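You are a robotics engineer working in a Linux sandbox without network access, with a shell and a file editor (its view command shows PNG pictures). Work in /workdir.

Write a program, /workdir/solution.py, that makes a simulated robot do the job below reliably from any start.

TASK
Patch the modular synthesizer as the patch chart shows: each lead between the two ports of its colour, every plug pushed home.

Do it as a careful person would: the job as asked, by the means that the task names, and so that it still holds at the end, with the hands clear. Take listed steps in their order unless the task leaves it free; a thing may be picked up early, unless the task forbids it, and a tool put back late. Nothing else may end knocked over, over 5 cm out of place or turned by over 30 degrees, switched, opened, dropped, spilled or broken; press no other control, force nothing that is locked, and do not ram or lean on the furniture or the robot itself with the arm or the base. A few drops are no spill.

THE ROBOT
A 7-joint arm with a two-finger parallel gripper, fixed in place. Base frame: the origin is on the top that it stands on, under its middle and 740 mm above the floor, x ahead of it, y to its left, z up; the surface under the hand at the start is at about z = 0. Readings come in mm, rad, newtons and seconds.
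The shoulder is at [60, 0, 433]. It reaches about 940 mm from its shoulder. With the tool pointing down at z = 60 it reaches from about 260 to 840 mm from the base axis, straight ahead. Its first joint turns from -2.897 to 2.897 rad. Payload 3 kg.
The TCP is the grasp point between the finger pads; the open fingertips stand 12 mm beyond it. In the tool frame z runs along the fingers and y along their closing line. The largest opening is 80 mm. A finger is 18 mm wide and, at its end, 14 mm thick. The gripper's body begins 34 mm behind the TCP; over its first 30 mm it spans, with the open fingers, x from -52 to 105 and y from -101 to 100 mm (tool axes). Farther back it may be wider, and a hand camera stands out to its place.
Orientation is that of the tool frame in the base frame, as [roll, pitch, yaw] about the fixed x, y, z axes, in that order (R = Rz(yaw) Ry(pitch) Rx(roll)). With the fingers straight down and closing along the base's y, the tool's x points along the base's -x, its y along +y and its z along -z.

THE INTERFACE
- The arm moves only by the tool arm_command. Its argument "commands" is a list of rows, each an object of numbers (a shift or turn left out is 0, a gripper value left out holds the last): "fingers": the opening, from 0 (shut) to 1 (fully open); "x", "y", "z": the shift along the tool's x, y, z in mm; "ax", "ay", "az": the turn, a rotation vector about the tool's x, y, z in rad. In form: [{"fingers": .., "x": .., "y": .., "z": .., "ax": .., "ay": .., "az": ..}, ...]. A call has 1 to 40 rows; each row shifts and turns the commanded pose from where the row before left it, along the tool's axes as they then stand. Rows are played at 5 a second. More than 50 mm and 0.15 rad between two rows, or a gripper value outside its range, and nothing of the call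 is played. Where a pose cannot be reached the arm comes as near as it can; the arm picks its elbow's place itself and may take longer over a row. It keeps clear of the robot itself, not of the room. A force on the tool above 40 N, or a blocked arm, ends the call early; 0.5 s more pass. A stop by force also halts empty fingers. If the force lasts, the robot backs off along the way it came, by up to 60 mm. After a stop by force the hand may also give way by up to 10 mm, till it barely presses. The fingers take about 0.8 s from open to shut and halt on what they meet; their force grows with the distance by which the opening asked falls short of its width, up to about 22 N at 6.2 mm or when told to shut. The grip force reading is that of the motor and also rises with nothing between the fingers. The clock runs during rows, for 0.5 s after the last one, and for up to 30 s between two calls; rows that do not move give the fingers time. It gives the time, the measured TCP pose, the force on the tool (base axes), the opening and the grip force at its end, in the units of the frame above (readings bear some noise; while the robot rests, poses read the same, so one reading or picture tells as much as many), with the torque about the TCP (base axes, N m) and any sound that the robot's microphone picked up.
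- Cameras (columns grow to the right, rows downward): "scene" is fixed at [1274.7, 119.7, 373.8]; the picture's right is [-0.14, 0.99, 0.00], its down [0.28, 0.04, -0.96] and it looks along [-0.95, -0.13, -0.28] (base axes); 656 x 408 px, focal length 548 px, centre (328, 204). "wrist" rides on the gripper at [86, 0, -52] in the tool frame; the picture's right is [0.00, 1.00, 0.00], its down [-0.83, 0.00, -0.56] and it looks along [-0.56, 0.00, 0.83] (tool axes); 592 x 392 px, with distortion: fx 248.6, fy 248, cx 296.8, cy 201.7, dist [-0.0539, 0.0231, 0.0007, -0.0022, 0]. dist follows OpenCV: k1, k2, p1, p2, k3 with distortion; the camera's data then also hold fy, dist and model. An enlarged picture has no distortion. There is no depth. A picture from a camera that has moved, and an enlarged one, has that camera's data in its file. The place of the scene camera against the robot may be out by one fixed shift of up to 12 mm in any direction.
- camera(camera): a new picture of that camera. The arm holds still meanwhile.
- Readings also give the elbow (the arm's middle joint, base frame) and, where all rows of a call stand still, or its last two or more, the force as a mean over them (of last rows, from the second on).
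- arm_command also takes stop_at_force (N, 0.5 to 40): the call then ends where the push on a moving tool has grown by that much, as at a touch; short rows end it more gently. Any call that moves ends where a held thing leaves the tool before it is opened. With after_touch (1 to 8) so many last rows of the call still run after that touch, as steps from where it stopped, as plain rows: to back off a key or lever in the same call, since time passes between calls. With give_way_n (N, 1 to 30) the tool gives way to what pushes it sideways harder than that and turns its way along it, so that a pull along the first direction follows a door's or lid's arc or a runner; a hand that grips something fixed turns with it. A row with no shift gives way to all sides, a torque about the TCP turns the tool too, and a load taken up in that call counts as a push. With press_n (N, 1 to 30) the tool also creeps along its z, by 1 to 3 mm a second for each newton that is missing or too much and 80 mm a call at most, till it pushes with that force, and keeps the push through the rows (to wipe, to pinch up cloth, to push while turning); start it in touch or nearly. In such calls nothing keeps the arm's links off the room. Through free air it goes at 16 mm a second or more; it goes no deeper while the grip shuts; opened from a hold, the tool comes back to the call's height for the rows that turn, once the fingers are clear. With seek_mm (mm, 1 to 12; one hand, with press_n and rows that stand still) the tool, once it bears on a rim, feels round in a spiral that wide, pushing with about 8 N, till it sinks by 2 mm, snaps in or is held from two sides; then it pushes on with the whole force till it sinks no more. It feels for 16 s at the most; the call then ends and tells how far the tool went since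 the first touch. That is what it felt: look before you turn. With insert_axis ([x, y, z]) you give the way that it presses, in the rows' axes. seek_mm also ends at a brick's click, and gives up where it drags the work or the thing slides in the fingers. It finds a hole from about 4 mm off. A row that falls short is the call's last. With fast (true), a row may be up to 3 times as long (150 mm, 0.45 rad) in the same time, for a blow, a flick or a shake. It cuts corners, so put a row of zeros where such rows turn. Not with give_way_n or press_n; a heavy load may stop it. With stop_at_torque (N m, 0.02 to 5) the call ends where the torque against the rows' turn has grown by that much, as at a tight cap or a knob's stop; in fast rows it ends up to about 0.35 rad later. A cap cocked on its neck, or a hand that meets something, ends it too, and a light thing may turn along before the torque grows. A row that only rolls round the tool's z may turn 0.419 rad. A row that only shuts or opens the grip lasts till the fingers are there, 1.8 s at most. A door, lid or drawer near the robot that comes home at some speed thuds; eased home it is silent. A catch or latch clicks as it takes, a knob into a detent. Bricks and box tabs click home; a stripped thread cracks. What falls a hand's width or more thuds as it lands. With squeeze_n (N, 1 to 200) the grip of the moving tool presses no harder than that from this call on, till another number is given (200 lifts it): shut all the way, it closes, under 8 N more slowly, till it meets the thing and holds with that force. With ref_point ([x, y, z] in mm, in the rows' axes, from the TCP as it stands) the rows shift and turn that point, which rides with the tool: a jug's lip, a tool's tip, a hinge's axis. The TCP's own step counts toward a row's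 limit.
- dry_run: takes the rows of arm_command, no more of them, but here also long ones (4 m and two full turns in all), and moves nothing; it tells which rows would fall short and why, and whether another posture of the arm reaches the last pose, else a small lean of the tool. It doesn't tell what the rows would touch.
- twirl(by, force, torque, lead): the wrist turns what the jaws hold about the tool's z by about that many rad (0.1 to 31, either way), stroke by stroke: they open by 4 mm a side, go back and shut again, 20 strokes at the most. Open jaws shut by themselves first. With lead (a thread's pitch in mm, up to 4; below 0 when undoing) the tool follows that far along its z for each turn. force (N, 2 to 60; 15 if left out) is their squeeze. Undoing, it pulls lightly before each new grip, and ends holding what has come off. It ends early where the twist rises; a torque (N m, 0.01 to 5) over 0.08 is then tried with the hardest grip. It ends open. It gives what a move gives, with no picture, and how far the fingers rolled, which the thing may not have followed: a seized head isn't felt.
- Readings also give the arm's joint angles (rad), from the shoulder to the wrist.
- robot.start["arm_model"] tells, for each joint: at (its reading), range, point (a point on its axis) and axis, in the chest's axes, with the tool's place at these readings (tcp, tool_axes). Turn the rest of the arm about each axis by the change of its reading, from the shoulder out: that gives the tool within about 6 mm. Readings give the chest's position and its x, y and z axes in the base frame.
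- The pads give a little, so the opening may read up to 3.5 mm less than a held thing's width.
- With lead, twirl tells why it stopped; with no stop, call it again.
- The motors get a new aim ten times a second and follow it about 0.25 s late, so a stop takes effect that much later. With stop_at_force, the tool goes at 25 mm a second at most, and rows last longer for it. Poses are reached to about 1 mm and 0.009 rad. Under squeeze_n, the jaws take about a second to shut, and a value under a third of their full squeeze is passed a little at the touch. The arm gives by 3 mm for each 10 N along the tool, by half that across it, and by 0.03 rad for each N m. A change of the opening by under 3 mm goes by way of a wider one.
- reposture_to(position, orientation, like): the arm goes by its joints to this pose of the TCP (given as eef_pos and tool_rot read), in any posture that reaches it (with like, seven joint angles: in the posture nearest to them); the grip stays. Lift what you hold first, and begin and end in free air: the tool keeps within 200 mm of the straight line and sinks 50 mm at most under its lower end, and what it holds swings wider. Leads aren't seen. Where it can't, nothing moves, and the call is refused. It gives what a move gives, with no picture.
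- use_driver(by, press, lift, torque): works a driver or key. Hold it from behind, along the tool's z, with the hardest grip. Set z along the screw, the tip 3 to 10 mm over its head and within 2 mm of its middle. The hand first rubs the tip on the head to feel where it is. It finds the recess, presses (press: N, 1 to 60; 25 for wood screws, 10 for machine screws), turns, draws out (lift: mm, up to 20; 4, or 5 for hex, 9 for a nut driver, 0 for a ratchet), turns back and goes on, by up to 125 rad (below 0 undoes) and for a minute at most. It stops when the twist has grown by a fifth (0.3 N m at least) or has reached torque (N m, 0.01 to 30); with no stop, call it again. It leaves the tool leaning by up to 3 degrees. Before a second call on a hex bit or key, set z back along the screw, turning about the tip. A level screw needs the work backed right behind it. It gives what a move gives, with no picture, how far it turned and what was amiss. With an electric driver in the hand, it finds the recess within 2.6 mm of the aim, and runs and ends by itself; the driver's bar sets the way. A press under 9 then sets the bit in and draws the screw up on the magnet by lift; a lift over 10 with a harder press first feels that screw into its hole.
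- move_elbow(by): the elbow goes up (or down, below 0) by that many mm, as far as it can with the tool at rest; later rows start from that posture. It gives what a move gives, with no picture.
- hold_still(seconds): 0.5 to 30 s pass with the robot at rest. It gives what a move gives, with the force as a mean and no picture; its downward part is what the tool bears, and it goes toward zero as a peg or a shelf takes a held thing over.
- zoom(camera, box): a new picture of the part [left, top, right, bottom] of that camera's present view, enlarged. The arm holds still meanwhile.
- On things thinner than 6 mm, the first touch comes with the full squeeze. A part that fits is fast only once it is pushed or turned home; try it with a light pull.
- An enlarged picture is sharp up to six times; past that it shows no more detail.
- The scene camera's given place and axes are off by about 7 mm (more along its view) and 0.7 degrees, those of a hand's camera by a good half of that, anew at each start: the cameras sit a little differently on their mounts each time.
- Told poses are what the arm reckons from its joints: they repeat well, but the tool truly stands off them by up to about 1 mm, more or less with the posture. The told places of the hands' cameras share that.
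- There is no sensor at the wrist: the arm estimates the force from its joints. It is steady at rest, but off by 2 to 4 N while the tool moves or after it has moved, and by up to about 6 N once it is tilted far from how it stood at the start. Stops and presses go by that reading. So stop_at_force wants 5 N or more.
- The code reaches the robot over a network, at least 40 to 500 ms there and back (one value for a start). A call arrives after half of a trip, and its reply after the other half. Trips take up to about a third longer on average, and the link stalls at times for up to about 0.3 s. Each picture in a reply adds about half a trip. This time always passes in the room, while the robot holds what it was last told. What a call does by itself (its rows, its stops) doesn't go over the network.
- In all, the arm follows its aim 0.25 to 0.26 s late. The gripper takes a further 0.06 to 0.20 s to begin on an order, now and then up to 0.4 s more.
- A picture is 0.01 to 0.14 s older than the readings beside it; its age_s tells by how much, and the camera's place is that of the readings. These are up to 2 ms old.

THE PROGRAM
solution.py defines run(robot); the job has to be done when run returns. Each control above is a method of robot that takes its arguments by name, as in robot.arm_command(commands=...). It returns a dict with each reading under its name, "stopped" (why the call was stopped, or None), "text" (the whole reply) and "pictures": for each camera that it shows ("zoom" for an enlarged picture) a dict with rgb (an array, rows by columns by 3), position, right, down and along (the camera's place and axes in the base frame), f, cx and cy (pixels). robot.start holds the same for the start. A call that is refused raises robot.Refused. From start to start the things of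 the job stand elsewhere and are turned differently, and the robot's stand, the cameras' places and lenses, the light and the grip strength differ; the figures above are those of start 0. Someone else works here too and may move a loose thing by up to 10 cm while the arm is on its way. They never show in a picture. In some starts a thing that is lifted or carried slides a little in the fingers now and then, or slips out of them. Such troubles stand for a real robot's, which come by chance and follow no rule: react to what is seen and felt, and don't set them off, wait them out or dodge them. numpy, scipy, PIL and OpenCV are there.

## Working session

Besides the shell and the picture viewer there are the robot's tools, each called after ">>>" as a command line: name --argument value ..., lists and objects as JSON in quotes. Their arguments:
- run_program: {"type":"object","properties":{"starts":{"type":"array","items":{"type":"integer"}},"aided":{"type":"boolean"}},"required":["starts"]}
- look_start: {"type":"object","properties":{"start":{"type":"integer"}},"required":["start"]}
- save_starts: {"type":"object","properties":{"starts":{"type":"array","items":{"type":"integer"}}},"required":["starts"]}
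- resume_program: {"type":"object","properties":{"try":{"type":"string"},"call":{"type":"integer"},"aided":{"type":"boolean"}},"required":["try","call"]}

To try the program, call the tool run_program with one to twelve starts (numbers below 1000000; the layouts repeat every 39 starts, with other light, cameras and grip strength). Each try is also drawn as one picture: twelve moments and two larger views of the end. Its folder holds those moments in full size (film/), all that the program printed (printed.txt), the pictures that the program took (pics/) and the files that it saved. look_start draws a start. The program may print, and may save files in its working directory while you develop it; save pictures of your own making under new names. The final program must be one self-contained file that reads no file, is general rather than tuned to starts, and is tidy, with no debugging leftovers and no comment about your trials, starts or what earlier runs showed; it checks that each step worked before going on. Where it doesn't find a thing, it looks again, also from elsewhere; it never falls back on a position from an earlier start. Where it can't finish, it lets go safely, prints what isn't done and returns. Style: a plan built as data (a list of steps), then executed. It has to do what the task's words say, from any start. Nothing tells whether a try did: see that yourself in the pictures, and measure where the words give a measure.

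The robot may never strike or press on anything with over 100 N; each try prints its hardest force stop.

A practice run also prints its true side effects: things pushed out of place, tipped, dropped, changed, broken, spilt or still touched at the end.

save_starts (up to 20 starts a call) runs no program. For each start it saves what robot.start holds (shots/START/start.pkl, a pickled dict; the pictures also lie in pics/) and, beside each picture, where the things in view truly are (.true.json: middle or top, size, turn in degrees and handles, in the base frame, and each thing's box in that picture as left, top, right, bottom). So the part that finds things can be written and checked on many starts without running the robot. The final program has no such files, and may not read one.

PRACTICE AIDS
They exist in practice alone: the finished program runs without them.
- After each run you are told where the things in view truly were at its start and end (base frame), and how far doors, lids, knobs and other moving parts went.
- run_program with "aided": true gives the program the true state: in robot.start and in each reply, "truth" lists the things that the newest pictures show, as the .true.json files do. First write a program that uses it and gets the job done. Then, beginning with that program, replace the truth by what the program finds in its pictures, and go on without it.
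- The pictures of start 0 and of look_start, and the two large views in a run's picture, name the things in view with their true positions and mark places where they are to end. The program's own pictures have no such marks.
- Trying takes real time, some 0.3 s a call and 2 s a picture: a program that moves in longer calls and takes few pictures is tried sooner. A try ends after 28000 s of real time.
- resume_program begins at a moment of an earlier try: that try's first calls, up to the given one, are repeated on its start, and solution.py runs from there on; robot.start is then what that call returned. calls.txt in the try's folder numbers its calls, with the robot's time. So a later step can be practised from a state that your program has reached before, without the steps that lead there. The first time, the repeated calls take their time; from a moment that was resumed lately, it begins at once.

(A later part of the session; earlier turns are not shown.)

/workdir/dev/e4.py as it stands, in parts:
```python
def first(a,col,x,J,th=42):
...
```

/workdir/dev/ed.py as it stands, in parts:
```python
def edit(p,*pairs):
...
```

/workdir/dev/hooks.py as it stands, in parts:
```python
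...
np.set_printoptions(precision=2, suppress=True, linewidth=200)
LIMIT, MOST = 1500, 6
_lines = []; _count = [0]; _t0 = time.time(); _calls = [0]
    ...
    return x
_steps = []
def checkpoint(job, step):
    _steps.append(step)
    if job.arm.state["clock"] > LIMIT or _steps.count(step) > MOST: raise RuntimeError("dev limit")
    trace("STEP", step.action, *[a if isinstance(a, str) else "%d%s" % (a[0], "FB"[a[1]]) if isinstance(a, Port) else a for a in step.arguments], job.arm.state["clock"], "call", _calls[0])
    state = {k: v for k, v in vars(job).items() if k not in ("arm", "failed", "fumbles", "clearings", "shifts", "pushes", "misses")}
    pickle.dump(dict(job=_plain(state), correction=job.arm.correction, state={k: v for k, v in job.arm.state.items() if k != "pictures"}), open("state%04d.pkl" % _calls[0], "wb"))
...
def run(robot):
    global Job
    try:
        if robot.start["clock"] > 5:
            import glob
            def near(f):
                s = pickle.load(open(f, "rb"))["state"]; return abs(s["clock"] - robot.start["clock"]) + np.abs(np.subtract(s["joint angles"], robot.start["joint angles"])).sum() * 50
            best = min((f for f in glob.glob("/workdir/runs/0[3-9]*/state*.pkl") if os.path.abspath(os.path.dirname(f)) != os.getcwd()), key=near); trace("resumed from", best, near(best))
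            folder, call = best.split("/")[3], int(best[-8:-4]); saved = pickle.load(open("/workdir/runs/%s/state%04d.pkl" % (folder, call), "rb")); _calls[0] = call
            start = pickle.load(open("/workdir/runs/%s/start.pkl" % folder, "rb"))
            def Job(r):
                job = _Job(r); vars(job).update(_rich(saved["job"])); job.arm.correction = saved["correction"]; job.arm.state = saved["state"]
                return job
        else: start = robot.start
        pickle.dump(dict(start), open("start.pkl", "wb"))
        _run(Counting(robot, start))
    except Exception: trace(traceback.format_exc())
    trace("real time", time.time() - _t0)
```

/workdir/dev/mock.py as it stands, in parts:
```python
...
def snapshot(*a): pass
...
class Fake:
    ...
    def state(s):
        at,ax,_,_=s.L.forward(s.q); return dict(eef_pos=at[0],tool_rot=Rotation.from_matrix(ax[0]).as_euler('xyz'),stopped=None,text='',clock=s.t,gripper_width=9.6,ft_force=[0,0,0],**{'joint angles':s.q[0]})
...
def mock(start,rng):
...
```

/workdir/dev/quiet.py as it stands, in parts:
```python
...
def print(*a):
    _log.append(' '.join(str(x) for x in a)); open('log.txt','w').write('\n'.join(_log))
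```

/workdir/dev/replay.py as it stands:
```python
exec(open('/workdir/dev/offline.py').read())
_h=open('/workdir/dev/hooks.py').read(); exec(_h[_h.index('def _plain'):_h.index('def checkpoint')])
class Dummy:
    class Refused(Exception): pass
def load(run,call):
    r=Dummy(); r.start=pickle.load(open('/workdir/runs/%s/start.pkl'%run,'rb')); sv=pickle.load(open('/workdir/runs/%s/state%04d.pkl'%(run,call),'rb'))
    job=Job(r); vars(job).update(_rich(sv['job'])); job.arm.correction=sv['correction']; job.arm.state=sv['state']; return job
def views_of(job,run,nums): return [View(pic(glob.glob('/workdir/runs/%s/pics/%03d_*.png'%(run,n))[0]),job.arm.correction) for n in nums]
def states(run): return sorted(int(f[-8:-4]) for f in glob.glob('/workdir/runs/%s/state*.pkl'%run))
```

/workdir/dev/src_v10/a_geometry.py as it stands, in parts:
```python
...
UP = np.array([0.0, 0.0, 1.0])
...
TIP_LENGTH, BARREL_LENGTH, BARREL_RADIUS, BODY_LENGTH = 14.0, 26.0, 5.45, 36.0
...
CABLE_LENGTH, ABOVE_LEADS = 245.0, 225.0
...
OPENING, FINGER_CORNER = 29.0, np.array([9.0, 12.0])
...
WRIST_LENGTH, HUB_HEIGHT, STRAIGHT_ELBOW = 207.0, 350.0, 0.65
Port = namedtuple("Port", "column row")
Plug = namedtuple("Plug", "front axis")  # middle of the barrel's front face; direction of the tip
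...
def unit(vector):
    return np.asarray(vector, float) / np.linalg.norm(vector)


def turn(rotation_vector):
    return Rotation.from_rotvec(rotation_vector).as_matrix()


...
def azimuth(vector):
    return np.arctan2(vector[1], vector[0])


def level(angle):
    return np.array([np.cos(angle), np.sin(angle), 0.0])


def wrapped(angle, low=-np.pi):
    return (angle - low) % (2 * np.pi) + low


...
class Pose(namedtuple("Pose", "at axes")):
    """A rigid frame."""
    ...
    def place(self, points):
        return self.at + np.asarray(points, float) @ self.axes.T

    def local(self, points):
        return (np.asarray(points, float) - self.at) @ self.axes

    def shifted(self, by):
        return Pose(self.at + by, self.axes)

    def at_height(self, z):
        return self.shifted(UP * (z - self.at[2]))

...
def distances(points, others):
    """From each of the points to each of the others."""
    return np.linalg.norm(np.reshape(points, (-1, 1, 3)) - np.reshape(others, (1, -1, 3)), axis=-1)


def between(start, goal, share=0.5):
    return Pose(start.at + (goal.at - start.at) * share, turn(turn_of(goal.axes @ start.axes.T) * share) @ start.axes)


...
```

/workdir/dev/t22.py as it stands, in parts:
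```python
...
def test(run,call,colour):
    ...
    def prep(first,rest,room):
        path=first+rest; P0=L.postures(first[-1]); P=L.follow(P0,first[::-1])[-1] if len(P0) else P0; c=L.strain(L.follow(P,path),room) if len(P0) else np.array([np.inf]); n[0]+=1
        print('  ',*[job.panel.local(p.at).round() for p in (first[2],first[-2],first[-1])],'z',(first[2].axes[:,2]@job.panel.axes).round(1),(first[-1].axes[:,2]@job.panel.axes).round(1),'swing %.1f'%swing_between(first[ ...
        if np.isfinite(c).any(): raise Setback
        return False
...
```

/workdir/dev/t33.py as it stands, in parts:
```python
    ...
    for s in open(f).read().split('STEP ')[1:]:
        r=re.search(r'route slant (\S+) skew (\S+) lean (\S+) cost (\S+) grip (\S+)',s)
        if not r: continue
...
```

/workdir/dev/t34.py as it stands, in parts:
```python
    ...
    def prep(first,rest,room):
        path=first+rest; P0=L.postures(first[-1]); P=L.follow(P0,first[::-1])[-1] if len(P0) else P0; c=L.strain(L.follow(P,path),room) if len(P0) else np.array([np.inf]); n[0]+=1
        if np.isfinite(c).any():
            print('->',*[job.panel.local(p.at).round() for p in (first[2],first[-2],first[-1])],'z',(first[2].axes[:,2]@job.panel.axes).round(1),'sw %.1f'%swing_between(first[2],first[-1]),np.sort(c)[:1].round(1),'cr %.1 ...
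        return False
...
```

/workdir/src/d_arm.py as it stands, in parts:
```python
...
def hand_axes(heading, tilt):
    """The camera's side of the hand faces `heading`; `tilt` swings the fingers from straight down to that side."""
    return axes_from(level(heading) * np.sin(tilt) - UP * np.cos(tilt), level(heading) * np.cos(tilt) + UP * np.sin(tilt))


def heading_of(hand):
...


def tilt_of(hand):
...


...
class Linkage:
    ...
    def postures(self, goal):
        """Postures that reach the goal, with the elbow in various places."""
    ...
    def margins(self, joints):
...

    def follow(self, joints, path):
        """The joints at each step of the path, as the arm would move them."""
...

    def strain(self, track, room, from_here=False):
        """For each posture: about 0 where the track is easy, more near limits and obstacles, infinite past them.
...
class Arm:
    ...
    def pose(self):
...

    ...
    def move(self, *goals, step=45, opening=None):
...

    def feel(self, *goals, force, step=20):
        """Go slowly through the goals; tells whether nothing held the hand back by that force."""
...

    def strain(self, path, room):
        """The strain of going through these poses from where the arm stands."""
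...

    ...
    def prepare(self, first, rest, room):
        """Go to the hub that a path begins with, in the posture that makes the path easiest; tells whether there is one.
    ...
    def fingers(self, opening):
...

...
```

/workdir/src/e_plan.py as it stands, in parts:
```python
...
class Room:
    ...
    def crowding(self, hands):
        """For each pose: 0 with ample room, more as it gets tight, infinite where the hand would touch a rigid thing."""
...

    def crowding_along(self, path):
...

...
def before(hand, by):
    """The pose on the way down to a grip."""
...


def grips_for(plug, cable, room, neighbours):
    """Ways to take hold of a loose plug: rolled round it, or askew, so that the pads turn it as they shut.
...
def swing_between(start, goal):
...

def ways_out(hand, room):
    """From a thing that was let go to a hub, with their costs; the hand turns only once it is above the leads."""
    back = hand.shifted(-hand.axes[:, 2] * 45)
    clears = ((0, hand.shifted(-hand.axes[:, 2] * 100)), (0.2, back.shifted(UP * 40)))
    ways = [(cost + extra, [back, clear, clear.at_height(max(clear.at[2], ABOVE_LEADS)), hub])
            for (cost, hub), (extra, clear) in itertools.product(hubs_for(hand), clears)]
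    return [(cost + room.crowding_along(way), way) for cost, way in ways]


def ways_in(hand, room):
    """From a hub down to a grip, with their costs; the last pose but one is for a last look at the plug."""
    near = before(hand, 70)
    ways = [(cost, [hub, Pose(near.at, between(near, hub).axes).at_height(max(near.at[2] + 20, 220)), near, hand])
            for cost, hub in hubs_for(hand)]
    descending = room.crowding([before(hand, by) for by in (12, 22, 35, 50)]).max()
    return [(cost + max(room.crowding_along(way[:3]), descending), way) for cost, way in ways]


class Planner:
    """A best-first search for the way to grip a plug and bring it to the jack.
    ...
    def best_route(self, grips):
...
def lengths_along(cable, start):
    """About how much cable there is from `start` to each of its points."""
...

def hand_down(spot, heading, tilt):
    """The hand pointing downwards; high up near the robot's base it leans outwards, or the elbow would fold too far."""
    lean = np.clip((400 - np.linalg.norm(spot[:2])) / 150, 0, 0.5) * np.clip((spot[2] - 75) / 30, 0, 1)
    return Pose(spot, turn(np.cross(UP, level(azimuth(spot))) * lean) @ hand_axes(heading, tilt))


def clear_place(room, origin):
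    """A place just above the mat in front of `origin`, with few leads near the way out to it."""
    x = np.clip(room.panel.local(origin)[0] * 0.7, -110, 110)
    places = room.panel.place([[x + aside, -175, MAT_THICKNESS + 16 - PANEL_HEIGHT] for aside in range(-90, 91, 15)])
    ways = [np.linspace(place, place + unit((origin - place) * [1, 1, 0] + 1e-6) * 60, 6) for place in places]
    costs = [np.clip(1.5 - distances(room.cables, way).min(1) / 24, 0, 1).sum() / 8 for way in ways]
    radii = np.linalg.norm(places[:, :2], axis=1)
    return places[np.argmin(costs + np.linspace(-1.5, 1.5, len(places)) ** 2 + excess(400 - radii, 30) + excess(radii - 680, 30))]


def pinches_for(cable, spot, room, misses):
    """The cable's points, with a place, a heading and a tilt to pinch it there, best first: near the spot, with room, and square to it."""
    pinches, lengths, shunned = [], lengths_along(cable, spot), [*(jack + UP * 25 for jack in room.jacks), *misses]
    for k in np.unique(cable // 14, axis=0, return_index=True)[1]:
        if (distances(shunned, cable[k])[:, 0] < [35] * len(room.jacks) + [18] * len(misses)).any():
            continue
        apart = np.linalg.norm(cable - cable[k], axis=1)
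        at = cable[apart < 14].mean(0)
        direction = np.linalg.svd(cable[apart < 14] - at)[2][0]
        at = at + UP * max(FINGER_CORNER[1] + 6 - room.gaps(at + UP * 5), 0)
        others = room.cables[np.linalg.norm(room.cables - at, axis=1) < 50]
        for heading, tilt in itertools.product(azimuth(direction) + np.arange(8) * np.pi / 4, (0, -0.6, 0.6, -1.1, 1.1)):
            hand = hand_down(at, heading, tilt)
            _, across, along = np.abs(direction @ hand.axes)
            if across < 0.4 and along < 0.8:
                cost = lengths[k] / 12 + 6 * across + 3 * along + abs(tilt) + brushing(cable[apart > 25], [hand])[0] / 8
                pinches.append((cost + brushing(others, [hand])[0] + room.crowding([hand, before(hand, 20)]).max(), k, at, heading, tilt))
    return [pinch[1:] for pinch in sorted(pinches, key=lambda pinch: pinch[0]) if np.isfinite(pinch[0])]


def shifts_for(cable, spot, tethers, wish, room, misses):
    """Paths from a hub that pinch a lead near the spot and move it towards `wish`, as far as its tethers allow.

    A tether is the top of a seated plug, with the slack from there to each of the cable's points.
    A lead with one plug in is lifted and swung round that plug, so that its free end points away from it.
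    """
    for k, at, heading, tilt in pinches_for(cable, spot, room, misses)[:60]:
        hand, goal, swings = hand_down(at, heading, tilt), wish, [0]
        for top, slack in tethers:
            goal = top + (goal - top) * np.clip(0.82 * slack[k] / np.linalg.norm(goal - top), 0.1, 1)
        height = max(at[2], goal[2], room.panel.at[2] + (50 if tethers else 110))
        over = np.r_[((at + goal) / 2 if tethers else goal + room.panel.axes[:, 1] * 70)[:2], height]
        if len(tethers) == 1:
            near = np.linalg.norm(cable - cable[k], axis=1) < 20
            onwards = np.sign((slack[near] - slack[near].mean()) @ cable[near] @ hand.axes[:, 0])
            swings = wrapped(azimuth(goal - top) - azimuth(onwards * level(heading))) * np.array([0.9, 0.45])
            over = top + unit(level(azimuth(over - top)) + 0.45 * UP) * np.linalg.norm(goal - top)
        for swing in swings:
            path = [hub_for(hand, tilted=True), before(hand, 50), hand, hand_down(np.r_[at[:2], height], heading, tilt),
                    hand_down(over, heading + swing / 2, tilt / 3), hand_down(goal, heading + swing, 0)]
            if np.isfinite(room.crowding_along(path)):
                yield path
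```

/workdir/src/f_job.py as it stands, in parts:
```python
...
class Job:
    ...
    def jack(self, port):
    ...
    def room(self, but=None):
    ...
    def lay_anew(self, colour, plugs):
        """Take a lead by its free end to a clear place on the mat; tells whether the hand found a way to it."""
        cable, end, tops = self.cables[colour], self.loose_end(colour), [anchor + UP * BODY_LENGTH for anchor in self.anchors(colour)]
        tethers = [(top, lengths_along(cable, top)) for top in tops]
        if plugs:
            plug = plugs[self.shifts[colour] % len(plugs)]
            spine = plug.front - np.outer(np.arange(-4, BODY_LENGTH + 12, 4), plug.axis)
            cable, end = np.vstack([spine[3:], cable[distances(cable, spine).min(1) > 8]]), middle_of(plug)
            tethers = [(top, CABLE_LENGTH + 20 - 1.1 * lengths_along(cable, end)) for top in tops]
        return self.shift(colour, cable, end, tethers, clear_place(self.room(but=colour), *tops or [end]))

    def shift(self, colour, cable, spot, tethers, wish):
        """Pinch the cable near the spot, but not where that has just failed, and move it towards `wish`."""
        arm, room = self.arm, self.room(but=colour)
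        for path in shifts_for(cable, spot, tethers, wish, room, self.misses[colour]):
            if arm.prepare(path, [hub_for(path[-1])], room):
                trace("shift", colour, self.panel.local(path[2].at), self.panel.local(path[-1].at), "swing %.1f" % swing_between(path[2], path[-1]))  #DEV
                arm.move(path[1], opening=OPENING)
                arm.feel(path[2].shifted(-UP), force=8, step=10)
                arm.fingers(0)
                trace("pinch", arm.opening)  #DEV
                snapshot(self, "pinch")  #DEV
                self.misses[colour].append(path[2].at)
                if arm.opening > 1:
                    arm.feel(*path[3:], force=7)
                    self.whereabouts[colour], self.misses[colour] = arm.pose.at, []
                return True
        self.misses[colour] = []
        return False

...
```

```bash
cd /workdir; cat > /tmp/t.py <<'EOF'
exec(open('/workdir/dev/replay.py').read())
def trace(*a): pass
bad=pickle.load(open('/workdir/dev/bad.pkl','rb'))
for a in sys.argv[1:]:
    run,call=a.split(':'); call=int(call); b=bad[run,call]
    job=load(run,call); arm=job.arm; L=arm.linkage; job.cables=b['cables']; job.panel=Pose(*b['panel']); plugs=[Plug(*p) for p in b['plugs']]; n=[0]
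    def prep(first,rest,room):
        n[0]+=1
        if n[0] in (1,3):
            P0=L.postures(first[2]); T=L.follow(P0,first[2::-1]); k=np.argsort(-L.margins(T).min(0))[0]
            print(a,'best margin',L.margins(T).min(0)[k]); print(T[::2,k],L.strain(T[:,k:k+1],room))
            for c,way in ways_in(first[2],room): print('  way',round(c,1),L.strain(L.follow(P0,way[::-1]),room).min().round(1),end='')
            print()
        if n[0]>3: raise Setback
        return False
    arm.prepare=prep
    with contextlib.suppress(Setback): job.lay_anew(b['colour'],plugs)
EOF
python3 /tmp/t.py 032_start17:55 032_start165:286
```

```text
032_start17:55 best margin -0.2737219946168836
[[ 0.46  0.7  -0.07  2.5   2.49  0.07 -0.16]
 [ 0.35  0.53  0.04  2.58  2.43 -0.04 -0.13]
 [-0.15  0.37  0.51  2.6   2.35 -0.28 -0.14]
 [-0.56  0.32  0.87  2.53  2.59 -0.47 -0.43]
 [-0.8   0.22  1.07  2.44  2.81 -0.62 -0.69]
 [-0.98  0.1   1.2   2.34  3.02 -0.77 -0.92]] [inf]
  way 0.6 inf  way 0.8 inf  way 1.0 inf  way 1.2 inf  way 1.0 inf  way 1.2 inf
032_start17:55 best margin -0.012841266021796471
[[ 0.14  0.73  0.04  2.87  0.07 -0.45 -1.11]
 [ 0.14  0.49  0.05  2.98  0.07 -0.33 -1.11]
 [ 0.15  0.16  0.04  3.04  0.09 -0.06 -1.11]
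 [ 0.15 -0.15 -0.03  3.05 -0.16  0.25 -0.94]
 [ 0.2  -0.38 -0.06  2.99 -0.07  0.53 -1.  ]
 [ 0.22 -0.51 -0.06  2.89 -0.04  0.76 -1.02]] [inf]
  way 0.6 inf  way 0.8 inf  way 1.0 inf  way 1.2 inf  way 1.0 inf  way 1.2 inf
032_start165:286 best margin -0.2750920381251286
[[-0.35  0.69  0.06  2.53 -2.65  0.09  0.78]
 [-0.26  0.51 -0.01  2.61 -2.61 -0.02  0.76]
 [ 0.1   0.34 -0.35  2.62 -2.55 -0.24  0.76]
 [ 0.5   0.25 -0.7   2.55 -2.76 -0.43  1.04]
 [ 0.69  0.14 -0.83  2.46 -2.97 -0.6   1.28]
 [ 0.76  0.04 -0.86  2.35 -3.1  -0.77  1.43]] [inf]
  way 0.4 inf  way 0.6 inf  way 0.8 inf  way 1.0 inf  way 0.8 inf  way 1.0 inf
032_start165:286 best margin 0.06314053994263569
[[-1.77 -1.04  2.39  2.74  2.15  0.78  0.17]
 [-1.68 -0.88  2.24  2.85  2.    0.73  0.23]
 [-1.53 -0.68  1.95  2.92  1.66  0.63  0.39]
 [-1.17 -0.61  1.47  2.97  1.24  0.65  0.67]
 [-1.04 -0.8   1.19  2.93  1.02  0.89  0.78]
 [-1.04 -0.9   1.04  2.83  0.87  1.08  0.83]] [inf]
  way 0.4 inf  way 0.6 inf  way 0.8 inf  way 1.0 inf  way 0.8 inf  way 1.0 inf
```

```bash
cd /workdir; tail -22 dev/mock.py; cat > /tmp/e.py <<'EOF'
exec(open('dev/ed.py').read())
edit('src/e_plan.py',
(('def hand_down(','def clear_place('),''),
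('''def ways_out(hand, room):''','''def eased(hand):
    """The pose, tipped outwards if the wrist is so high and so near to the robot's base that the elbow would fold too far."""
    wrist = hand.place([0, 0, -WRIST_LENGTH])
    lean = np.clip((400 - np.linalg.norm(wrist[:2])) / 150, 0, 0.5) * np.clip((wrist[2] - 275) / 30, 0, 1)
    return Pose(hand.at, turn(np.cross(UP, level(azimuth(hand.at))) * lean) @ hand.axes)


def ways_out(hand, room):'''),
("[back, clear, clear.at_height(max(clear.at[2], ABOVE_LEADS)), hub]","[back, eased(clear), eased(clear.at_height(max(clear.at[2], ABOVE_LEADS))), hub]"),
("[hub, Pose(near.at, between(near, hub).axes).at_height(max(near.at[2] + 20, 220)), near, hand]","[hub, eased(Pose(near.at, between(near, hub).axes).at_height(max(near.at[2] + 20, 220))), eased(near), hand]"),
('''    """The cable's points, with a place, a heading and a tilt to pinch it there, best first: near the spot, with room, and square to it."""
''','''    """The cable's points, each with a pose to pinch it there, best first: near the spot, with room, and square to it."""
    pieces = connected_components(distances(cable, cable) < 20)[1]
'''),
('''        if (distances(shunned, cable[k])[:, 0] < [35] * len(room.jacks) + [18] * len(misses)).any():
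''','''        if (pieces == pieces[k]).sum() < 8 or (distances(shunned, cable[k])[:, 0] < [35] * len(room.jacks) + [18] * len(misses)).any():
'''),
("            hand = hand_down(at, heading, tilt)\n","            hand = eased(Pose(at, hand_axes(heading, tilt)))\n"),
("room.crowding([hand, before(hand, 20)]).max(), k, at, heading, tilt))","room.crowding([hand, before(hand, 20)]).max(), k, hand))"),
(('def shifts_for(',None),'''def shifts_for(cable, spot, tethers, wish, room, misses):
    """Ways down to pinch a lead near the spot, each with a path that moves it towards `wish` as far as its tethers allow.

    A tether is the top of a seated plug, with the slack from there to each of the cable's points.
    A lead with one plug in is lifted and swung round that plug, so that its free end points away from it.
    """
    for k, hand in pinches_for(cable, spot, room, misses)[:40]:
        heading, goal, swings = heading_of(hand), wish, [0]
        for top, slack in tethers:
            goal = top + (goal - top) * np.clip(0.82 * slack[k] / np.linalg.norm(goal - top), 0.1, 1)
        height = max(hand.at[2], goal[2], room.panel.at[2] + (50 if tethers else 110))
        over = np.r_[((hand.at + goal) / 2 if tethers else goal + room.panel.axes[:, 1] * 70)[:2], height]
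        if len(tethers) == 1:
            near = np.linalg.norm(cable - cable[k], axis=1) < 20
            onwards = np.sign((slack[near] - slack[near].mean()) @ cable[near] @ hand.axes[:, 0])
            swings = wrapped(azimuth(goal - top) - azimuth(onwards * level(heading))) * np.array([0.9, 0.45])
            over = top + unit(level(azimuth(over - top)) + 0.45 * UP) * np.linalg.norm(goal - top)
        descents = [way for cost, way in sorted(ways_in(hand, room), key=lambda way: way[0]) if np.isfinite(cost)]
        for swing in swings:
            path = [eased(pose) for pose in (hand.at_height(height), Pose(over, hand_axes(heading + swing / 2, tilt_of(hand) / 3)),
                                             Pose(goal, hand_axes(heading + swing, 0)))]
            if np.isfinite(room.crowding_along([hand] + path)):
                yield from ((descent, path) for descent in descents)


'''))
edit('src/f_job.py',
(('''        for path in shifts_for(''','''        self.misses[colour] = []
        return False'''),'''        for descent, path in shifts_for(cable, spot, tethers, wish, room, self.misses[colour]):
            if arm.prepare(descent, path + [eased(path[-1].at_height(ABOVE_LEADS))], room):
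                trace("shift", colour, self.panel.local(descent[-1].at), self.panel.local(path[-1].at), "swing %.1f" % swing_between(descent[-1], path[-1]))  #DEV
                arm.move(*descent[1:-1], opening=OPENING)
                arm.feel(before(descent[-1], 28), descent[-1].shifted(-UP), force=8, step=10)
                arm.fingers(0)
                trace("pinch", arm.opening)  #DEV
                snapshot(self, "pinch")  #DEV
                self.misses[colour].append(descent[-1].at)
                if arm.opening > 1:
                    arm.feel(*path, force=7)
                    self.whereabouts[colour], self.misses[colour] = arm.pose.at, []
                return True
'''))
s=open('dev/t34.py').read()
s=s.replace("for p in (first[2],first[-2],first[-1])]","for p in (first[-1],rest[-2])]").replace("(first[2].axes","(first[-1].axes").replace("swing_between(first[2],first[-1])","swing_between(first[-1],rest[-2])")
s=s.replace("    def prep(","""    room=job.room(but=b['colour']); port=Port(int(b['port'][0]),'FB'.index(b['port'][1])); (partner,)=set(job.patch[b['colour']])-{port}
    grips=[g for p in plugs for g in grips_for(p,job.cables[b['colour']],room,[o for o in plugs if o is not p]) if g.cost<16]
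    if grips: print('ROUTE' if Planner(L,room,job.jack(port),job.jack(partner),partner in job.filled,[]).best_route(grips) else 'noroute','t %.0f'%(time.time()-t),end=' ')
    def prep(""")
open('dev/t34.py','w').write(s)
EOF
python3 /tmp/e.py; timeout 560 python3 dev/t34.py 2>&1 | sed 's/  */ /g; s/\. / /g; s/\.\]/]/g'
```

```text
            job.cables[c]=shapes[c,len(a)]
        if len(views)<3: print('views',len(views))
        return {c:[c] for c in U}
    job.take_stock=note_cables; job.measure=lambda c,h,l,p:h
    def pick(colour,grip,descent,s): job.arm.move(*descent[1:])
    job.pick=pick
    def shift(c,spot,**k): raise Setback('shift '+c)
    job.shift_cable=shift
    global find_plugs
    find_plugs=lambda s,w:loose[s[0]]
    for step in build_plan(job):
        t=time.time(); r.worst=9; t0=r.t
        if step.arguments: print('%-6s %d%s'%(step.arguments[0],step.arguments[1][0],'FB'[step.arguments[1][1]]),end='')
        try: getattr(job,step.action)(*step.arguments)
        except Setback as e:
            print('  FAIL',e)
            if step.arguments: job.filled[step.arguments[1]]=0; job.whereabouts[step.arguments[0]]=job.jack(step.arguments[1])-F[:,1]*150
        if r.worst<.08 or time.time()-t>12: print('       margin %.2f cpu %.1f'%(r.worst,time.time()-t))
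    print('sim time',round(r.t),'repostures',r.n,'shelf gap',round(r.shelf))
if __name__=='__main__':
    for s in sys.argv[1:]:
        print('== start',s); mock(int(s),np.random.default_rng(int(s)))
029_start48 351 red 1F [-204 -72 -36] ROUTE t 4 -> [-204 -71 -33] [ -96 -175 -30] z [ 0 0 -1] sw 0.5 [4] cr 0.7 n 1 t 4
029_start49 197 blue 4F -> [-137 -28 17] [ -21 -134 -16] z [ 0.4 0.8 -0.5] sw 0.4 [2.5] cr 0.3 n 2 t 1
029_start49 453 green 0B [-127 28 10] noroute t 1 -> [-126 10 17] [ -19 -175 -30] z [ 0 -0.6 -0.8] sw 1.4 [1.8] cr 1.1 n 7 t 2
029_start49 470 green 0B [-100 -86 -33] noroute t 1 -> [ -72 -108 -0] [ -19 -175 -30] z [ 0.1 0.9 -0.5] sw 0.2 [4.1] cr 0.0 n 2 t 2
029_start49 489 green 0B [ -43 -151 -40] noroute t 1 -> [ -36 -144 -33] [ -19 -175 -30] z [ 0 0 -1] sw 0.7 [2.1] cr 1.5 n 1 t 2
029_start49 596 green 2F [-150 -126 -39] -> [-119 -102 -33] [ -66 -141 -18] z [ 0 0 -1] sw 0.8 [2.5] cr 3.8 n 1 t 1
029_start49 613 green 2F [-158 -105 -40] -> [-75 -78 3] [-94 -80 2] z [ 0.1 0.6 -0.8] sw 0.5 [3.2] cr 0.0 n 2 t 1
029_start49 630 green 2F [-157 -101 -41] -> [-74 -75 1] [-89 -89 -1] z [ 0 0.6 -0.8] sw 0.5 [3.3] cr 0.0 n 2 t 2
031_start126 173 blue 4F [-120 -57 -25] -> [-85 -68 15] [ -21 -140 -18] z [ 0 0 -1] sw 0.9 [2.7] cr 0.5 n 79 t 3
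031_start126 194 blue 4F [-139 -50 -36] -> [-34 -83 17] [-23 -80 2] z [ 0.5 0.3 -0.8] sw 0.9 [2.9] cr 0.0 n 1 t 1
031_start126 213 blue 4F [-139 -49 -37] -> [-33 -80 10] [-23 -82 2] z [ 0.5 0.2 -0.8] sw 1.1 [0.5] cr 0.0 n 2 t 2
031_start126 232 blue 4F [-135 -49 -38] -> [-29 -76 -0] [-23 -86 0] z [ 0.6 0.1 -0.8] sw 1.2 [0.7] cr 0.0 n 2 t 2
031_start126 251 blue 4F [-136 -48 -37] -> [-25 -75 1] [-23 -83 1] z [ 0.5 0.3 -0.8] sw 1.0 [0.3] cr 0.3 n 2 t 2
031_start126 270 blue 4F [-143 -48 -39] -> [-24 -71 6] [-24 -73 5] z [ 0.3 0.5 -0.8] sw 0.5 [0.2] cr 0.1 n 1 t 1
031_start127 391 blue 4F -> [ 36 -21 37] [ -11 -119 -11] z [ 0.1 0.6 -0.8] sw 0.2 [0.2] cr 0.2 n 1 t 1
031_start127 416 blue 4F [-37 -81 -28] -> [-45 -89 62] [ -12 -112 -9] z [ 0.4 0.4 -0.8] sw 0.9 [0.6] cr 0.1 n 1 t 1
031_start127 502 blue 2B 
031_start127 538 blue 2B -> [-70 -28 19] [ -53 -175 -30] z [-0.3 0.8 -0.5] sw 0.0 [0.7] cr 0.2 n 1 t 1
031_start127 597 blue 2B [-67 18 14] -> [-120 -44 41] [ -62 -175 -30] z [ 0 0 -1] sw 0.0 [1.3] cr 0.0 n 1 t 1
031_start127 616 blue 2B 
031_start40 307 green 0B [ 152 -101 -40] [124 -85 -40] -> [ 65 -132 5] [ 106 -175 -30] z [ 0 0 -1] sw 0.0 [2] cr 0.0 n 13 t 3
031_start40 372 green 0B [ 111 -125 -40] ROUTE t 9 -> [ 111 -125 -33] [ 93 -175 -30] z [ 0 0 -1] sw 0.0 [4.6] cr 0.6 n 7 t 9
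031_start87 109 orange 5F [ 32 -49 -28] -> [ 87 -70 37] [ 56 -109 -8] z [-0.6 0.7 -0.5] sw -0.8 [1.2] cr 0.0 n 1 t 1
031_start87 130 orange 5F [ 35 -53 -36] -> [101 -80 13] [ 66 -107 -7] z [ 0 0.9 -0.5] sw -0.1 [0.7] cr 0.0 n 1 t 2
031_start87 156 orange 5F [ 35 -53 -38] -> [ 98 -72 -2] [ 54 -118 -11] z [ 0 0 -1] sw 2.2 [0.2] cr 0.0 n 1 t 2
031_start87 168 orange 5F [ 35 -53 -39] -> [ 97 -71 -4] [ 54 -120 -11] z [ 0 0 -1] sw 2.0 [0.2] cr 0.1 n 1 t 2
031_start87 187 orange 5F [ 36 -53 -39] -> [101 -71 -4] [ 55 -113 -9] z [ 0 0 -1] sw 2.0 [0.2] cr 0.0 n 1 t 2
031_start87 214 orange 5F [ 35 -53 -37] -> [ 97 -81 25] [ 52 -89 -1] z [-0.5 0.2 -0.8] sw -1.4 [0.5] cr 0.0 n 13 t 2
032_start121 145 orange 5F [142 -51 4] ROUTE t 2 -> [148 -16 23] [ 48 -150 -22] z [ 0 0.9 -0.5] sw -0.2 [0.6] cr 0.0 n 1 t 3
032_start121 162 orange 5F [ 95 -80 -39] -> [154 -42 24] [ 51 -93 -2] z [ 0.6 0.6 -0.5] sw 0.5 [0.3] cr 0.0 n 26 t 2
032_start121 178 orange 5F [ 94 -81 -39] -> [154 -48 36] [ 61 -85 1] z [ 0.7 0.6 -0.5] sw 0.6 [0.2] cr 0.0 n 2 t 2
032_start165 286 green 2F [-211 -27 -31] ROUTE t 3 -> [-211 -21 -28] [ -96 -175 -30] z [ 0 0.6 -0.8] sw 0.2 [3.3] cr 5.8 n 1 t 3
032_start165 309 green 2F -> [-198 17 27] [-110 -109 -7] z [-0.4 0.4 -0.8] sw -0.6 [6.9] cr 0.0 n 1 t 1
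032_start165 349 green 2F -> [-210 35 37] [-115 -87 -0] z [-0.4 -0 -0.9] sw -1.2 [3.4] cr 0.0 n 1 t 1
032_start165 373 green 2F -> [-210 37 38] [-121 -58 10] z [-0.4 -0 -0.9] sw 2.1 [2.8] cr 0.0 n 37 t 2
032_start165 397 green 2F -> [-204 37 27] [-121 -57 10] z [ 0.2 0.9 -0.5] sw 0.4 [3.6] cr 0.0 n 68 t 3
032_start165 425 green 2F -> [-188 -16 60] [-126 -36 17] z [-0.5 0.1 -0.9] sw 1.7 [2.3] cr 0.0 n 1 t 0
032_start17 55 purple 3B [173 -64 -33] ROUTE t 10 -> [174 -60 -30] [ 126 -175 -30] z [ 0 0 -1] sw 0.3 [3] cr 5.4 n 13 t 11
032_start17 73 purple 3B [173 -66 -33] ROUTE t 26 -> [153 13 62] [110 -76 4] z [ 0.4 -0 -0.9] sw -1.3 [5.2] cr 0.0 n 49 t 27
032_start17 89 purple 3B [171 -66 -33] ROUTE t 17 -> [172 -61 -29] [ 82 -174 -30] z [ 0 0 -1] sw 0.1 [2.6] cr 4.4 n 1 t 18
032_start17 106 purple 3B [117 -51 -25] -> [146 -37 14] [ 90 -143 -19] z [ 0 0 -1] sw 0.9 [2.6] cr 0.8 n 1 t 1
032_start17 125 purple 3B [107 43 7] -> [154 3 59] [ 102 -103 -5] z [ 0.4 -0 -0.9] sw 1.0 [2.3] cr 0.0 n 7 t 1
032_start23 120 orange 5F [120 -50 -22] -> [148 -38 23] [ 38 -138 -17] z [ 0.3 0.8 -0.5] sw 0.1 [0.4] cr 0.1 n 1 t 1
032_start23 140 orange 5F -> [161 -33 43] [ 86 -111 -8] z [ 0.3 0.8 -0.5] sw 0.3 [0.6] cr 0.1 n 25 t 1
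032_start23 203 orange 5F [ 85 -52 -19] -> [125 -24 72] [ 76 -101 -5] z [ 0.3 0 -1 ] sw 0.9 [1.2] cr 0.0 n 7 t 1
```

```bash
cd /workdir; cat > /tmp/e.py <<'EOF'
exec(open('dev/ed.py').read())
edit('src/f_job.py',("CABLE_LENGTH + 20 - 1.1 * lengths_along(cable, end)","CABLE_LENGTH + BODY_LENGTH - BARREL_LENGTH / 2 - lengths_along(cable, end)"))
edit('src/e_plan.py',("0.82 * slack[k]","0.85 * slack[k]"))
edit('dev/mock.py',("    job.shift_cable=shift\n","    job.lay_anew=shift; job.move_off=shift\n"))
edit('dev/hooks.py',("LIMIT, MOST = 1500, 6","LIMIT, MOST, AFTER = 1900, 8, 1"),
('''    if job.arm.state["clock"] > LIMIT''','''    if _resumed and len(set(_steps)) > AFTER: raise RuntimeError("resumed step is over")
    if job.arm.state["clock"] > LIMIT'''),
("_steps = []\n","_steps = []; _resumed = []\n"),
('''            import glob
''','''            import glob; _resumed.append(1)
'''))
EOF
python3 /tmp/e.py; export OMP_NUM_THREADS=1; (timeout 560 python3 dev/mock.py 9 13 19 > /tmp/a.txt 2>&1 &  timeout 560 python3 dev/mock.py 17 4 23 > /tmp/b.txt 2>&1; wait); cat /tmp/a.txt /tmp/b.txt | sed 's/ via.*//; s/  */ /g; s/route slant/s/' | grep -v '^shelf\|^survey' | tr '\n' '|' | sed 's/== /\n== /g'
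```

```text
== start 9|purple 5B s 43 skew 0 lean -50 cost 4.9 grip 1.8 n 214| margin 0.24 cpu 12.6|purple 3B s 54 skew 0 lean -170 cost 1.6 grip 0.7 n 42|orange 4B s 43 skew 0 lean -40 cost 15.5 grip 1.8 n 236| margin 0.30 cpu 14.4|orange 5F s 48 skew -12 lean 160 cost 5.7 grip 3.8 n 55|blue 2B s 43 skew 0 lean 140 cost 14.8 grip 1.8 n 219| margin 0.28 cpu 14.3|blue 4F s 54 skew -0 lean -180 cost 4.1 grip 3.2 n 48|yellow 1B s 43 skew 0 lean 110 cost 13.2 grip 1.8 n 223| margin 0.08 cpu 14.7|yellow 3F s 48 skew -0 lean -170 cost 1.5 grip 0.5 n 55|green 0B s 43 skew 0 lean 140 cost 16.8 grip 1.8 n 267| margin 0.11 cpu 18.8|green 2F s -84 skew -0 lean -180 cost 3.4 grip 2.3 n 14|red 1F s 43 skew 0 lean 120 cost 9.3 grip 1.8 n 182| margin 0.16 cpu 12.4|red 0F s -84 skew 0 lean -180 cost 5.7 grip 4.3 n 16|sim time 571 repostures 16 shelf gap 73|
== start 13|purple 5B s 43 skew -0 lean 40 cost 3.7 grip 1.8 n 69|purple 3B s -62 skew 12 lean -180 cost 5.1 grip 3.2 n 563| margin 0.24 cpu 15.8|orange 4B s 40 skew -12 lean 40 cost 9.4 grip 3.8 n 93|orange 5F s -72 skew 0 lean 170 cost 3.7 grip 2.1 n 120|blue 2B s 40 skew -0 lean 40 cost 4.6 grip 3.0 n 95|blue 4F s -62 skew -0 lean -180 cost 3.6 grip 2.9 n 75|yellow 1B s 43 skew -0 lean 40 cost 4.1 grip 1.8 n 65|yellow 3F s -72 skew 0 lean -180 cost 3.0 grip 2.0 n 226|green 0B s 43 skew -0 lean 30 cost 3.2 grip 1.8 n 70|green 2F s -84 skew -0 lean -180 cost 4.0 grip 2.3 n 124|red 0F s 40 skew -0 lean 70 cost 6.2 grip 3.0 n 168|red 1F s -72 skew -12 lean -180 cost 4.9 grip 3.0 n 91|sim time 608 repostures 29 shelf gap 47|
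== start 19|purple 5B s 43 skew -0 lean -50 cost 4.9 grip 1.8 n 180| margin 0.23 cpu 12.9|purple 3B s 54 skew 12 lean -180 cost 2.4 grip 1.7 n 30|orange 4B s 43 skew -0 lean 40 cost 7.1 grip 1.8 n 166|orange 5F s 54 skew -0 lean 160 cost 3.3 grip 2.4 n 140|blue 2B s 36 skew -0 lean 30 cost 13.3 grip 7.9 n 305| margin 0.26 cpu 16.1|blue 4F s 48 skew 12 lean -160 cost 1.9 grip 0.9 n 28|yellow 1B s 43 skew -0 lean 40 cost 11.5 grip 1.8 n 299| margin 0.12 cpu 18.0|yellow 3F s -84 skew -0 lean -180 cost 3.3 grip 2.0 n 64|green 0B s 48 skew -0 lean 20 cost 7.1 grip 1.9 n 258| margin 0.07 cpu 15.4|green 2F s 54 skew -12 lean 170 cost 2.9 grip 1.2 n 60|red 1F s 43 skew -0 lean 130 cost 12.5 grip 1.8 n 230| margin 0.13 cpu 15.6|red 0F s -84 skew 0 lean -180 cost 4.3 grip 2.5 n 104|sim time 570 repostures 20 shelf gap 26|
== start 17|purple 5B s 40 skew 0 lean 40 cost 4.4 grip 3.0 n 115|purple 3B s -62 skew -12 lean -180 cost 7.8 grip 5.5 n 418| margin 0.17 cpu 15.8|orange 4B s 43 skew 0 lean 40 cost 9.3 grip 1.8 n 163|orange 5F s -62 skew 12 lean 150 cost 4.1 grip 3.1 n 110|blue 2B s 40 skew 0 lean 40 cost 4.9 grip 3.0 n 101|blue 4F s 54 skew -0 lean 150 cost 2.4 grip 0.7 n 104|yellow 1B s 43 skew 0 lean 90 cost 4.9 grip 1.8 n 102|yellow 3F s -72 skew 0 lean -180 cost 3.0 grip 2.0 n 136|green 0B s 43 skew 0 lean 40 cost 3.1 grip 1.8 n 62|green 2F s -72 skew 0 lean -180 cost 3.5 grip 2.1 n 363|red 0F s 43 skew 0 lean 80 cost 4.5 grip 1.8 n 114|red 1F s -84 skew -0 lean -180 cost 3.6 grip 2.0 n 276|sim time 537 repostures 10 shelf gap 40|
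== start 4|purple 5B s 43 skew 0 lean 40 cost 3.8 grip 1.8 n 125|purple 3B s 48 skew 21 lean -170 cost 3.9 grip 3.1 n 67|orange 4B s 43 skew 0 lean 40 cost 9.6 grip 1.8 n 199|orange 5F s 54 skew 0 lean 160 cost 2.9 grip 2.1 n 30|blue 2B s 36 skew 0 lean 40 cost 12.9 grip 7.9 n 238| margin 0.17 cpu 14.0|blue 4F s 54 skew 0 lean 170 cost 1.2 grip 0.5 n 57|yellow 1B s 43 skew 0 lean 40 cost 10.3 grip 1.8 n 280| margin 0.12 cpu 15.8|yellow 3F s -62 skew -12 lean -170 cost 4.3 grip 3.3 n 43|green 0B s 43 skew 0 lean 30 cost 7.1 grip 1.8 n 274| margin 0.17 cpu 13.3|green 2F s -84 skew -0 lean -180 cost 4.9 grip 3.5 n 23|red 1F s 43 skew 0 lean 130 cost 12.3 grip 1.8 n 234| margin 0.14 cpu 15.4|red 0F s 54 skew 0 lean -170 cost 2.6 grip 1.3 n 57|sim time 597 repostures 26 shelf gap 30|
== start 23|purple 5B s 40 skew -0 lean 40 cost 5.5 grip 3.0 n 100|purple 3B s -54 skew 0 lean 170 cost 3.9 grip 2.7 n 387| margin 0.23 cpu 15.4|orange 4B s 40 skew -12 lean 40 cost 10.4 grip 3.8 n 112|orange 5F s -62 skew -0 lean 160 cost 4.8 grip 3.7 n 50|blue 2B s 40 skew -0 lean 40 cost 5.1 grip 3.0 n 103|blue 4F s -72 skew -0 lean -180 cost 3.0 grip 2.1 n 195|yellow 1B s 43 skew -0 lean 40 cost 4.0 grip 1.8 n 61|yellow 3F s -72 skew -0 lean -180 cost 3.1 grip 2.0 n 182|green 0B s 43 skew -0 lean 40 cost 3.0 grip 1.8 n 61|green 2F s -72 skew 0 lean -180 cost 3.3 grip 2.0 n 345| margin 0.62 cpu 13.8|red 0F s 43 skew -0 lean 70 cost 4.8 grip 1.8 n 127|red 1F s -84 skew -0 lean -180 cost 3.9 grip 2.1 n 92|sim time 606 repostures 29 shelf gap 43|
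```

```bash
cd /workdir; ls; ls dev | head -100; wc -l src/*; cat dev/build.sh
```

```text
dev
pics
runs
shots
solution.py
src
start0
view
aims.py
arch.py
bad.pkl
base.py
build.sh
cal0.pkl
col.py
e1.py
e10.py
e11.py
e2.py
e3.py
e4.py
e5.py
e6.py
e7.py
e8.py
e9.py
ed.py
geo.py
hooks.py
k2.py
k3.py
k4.py
k5.py
k6.py
k7.py
kin.py
lay.py
log.sh
looks.py
mock.py
mont.py
odd.sh
offline.py
pics.py
quiet.py
replay.py
src_v1
src_v10
src_v2
src_v3
src_v4
src_v5
src_v6
src_v7
src_v8
src_v9
sum.sh
sv0.pkl
sv10.pkl
sv13.pkl
sv6.pkl
t1.py
t10.py
t11.py
t12.py
t13.py
t14.py
t15.py
t16.py
t17.py
t18.py
t19.py
t2.py
t20.py
t21.py
t22.py
t23.py
t24.py
t25.py
t26.py
t27.py
t28.py
t29.py
t3.py
t30.py
t31.py
t32.py
t33.py
t34.py
t35.py
t36.py
t4.py
t5.py
t6.py
t7.py
t8.py
t9.py
twist.py
variants.py
   194 src/a_geometry.py
   223 src/b_panel.py
   225 src/c_plugs.py
   309 src/d_arm.py
   387 src/e_plan.py
   528 src/f_job.py
  1866 total
#!/bin/bash
# dev/build.sh dev "snap names" [run_folder call] | final
cd /workdir
if [ "$1" = final ]; then cat src/[a-z]_*.py | grep -v '#DEV$' > solution.py
else cat src/[a-z]_*.py dev/hooks.py > solution.py; echo "SNAPS = '$2'.split()" >> solution.py
 if [ -n "$3" ]; then echo "RESUME = ('$3', $4)" >> solution.py; else echo "RESUME = None" >> solution.py; fi; fi
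python3 -c "import ast;ast.parse(open('solution.py').read())" && wc -l solution.py
```

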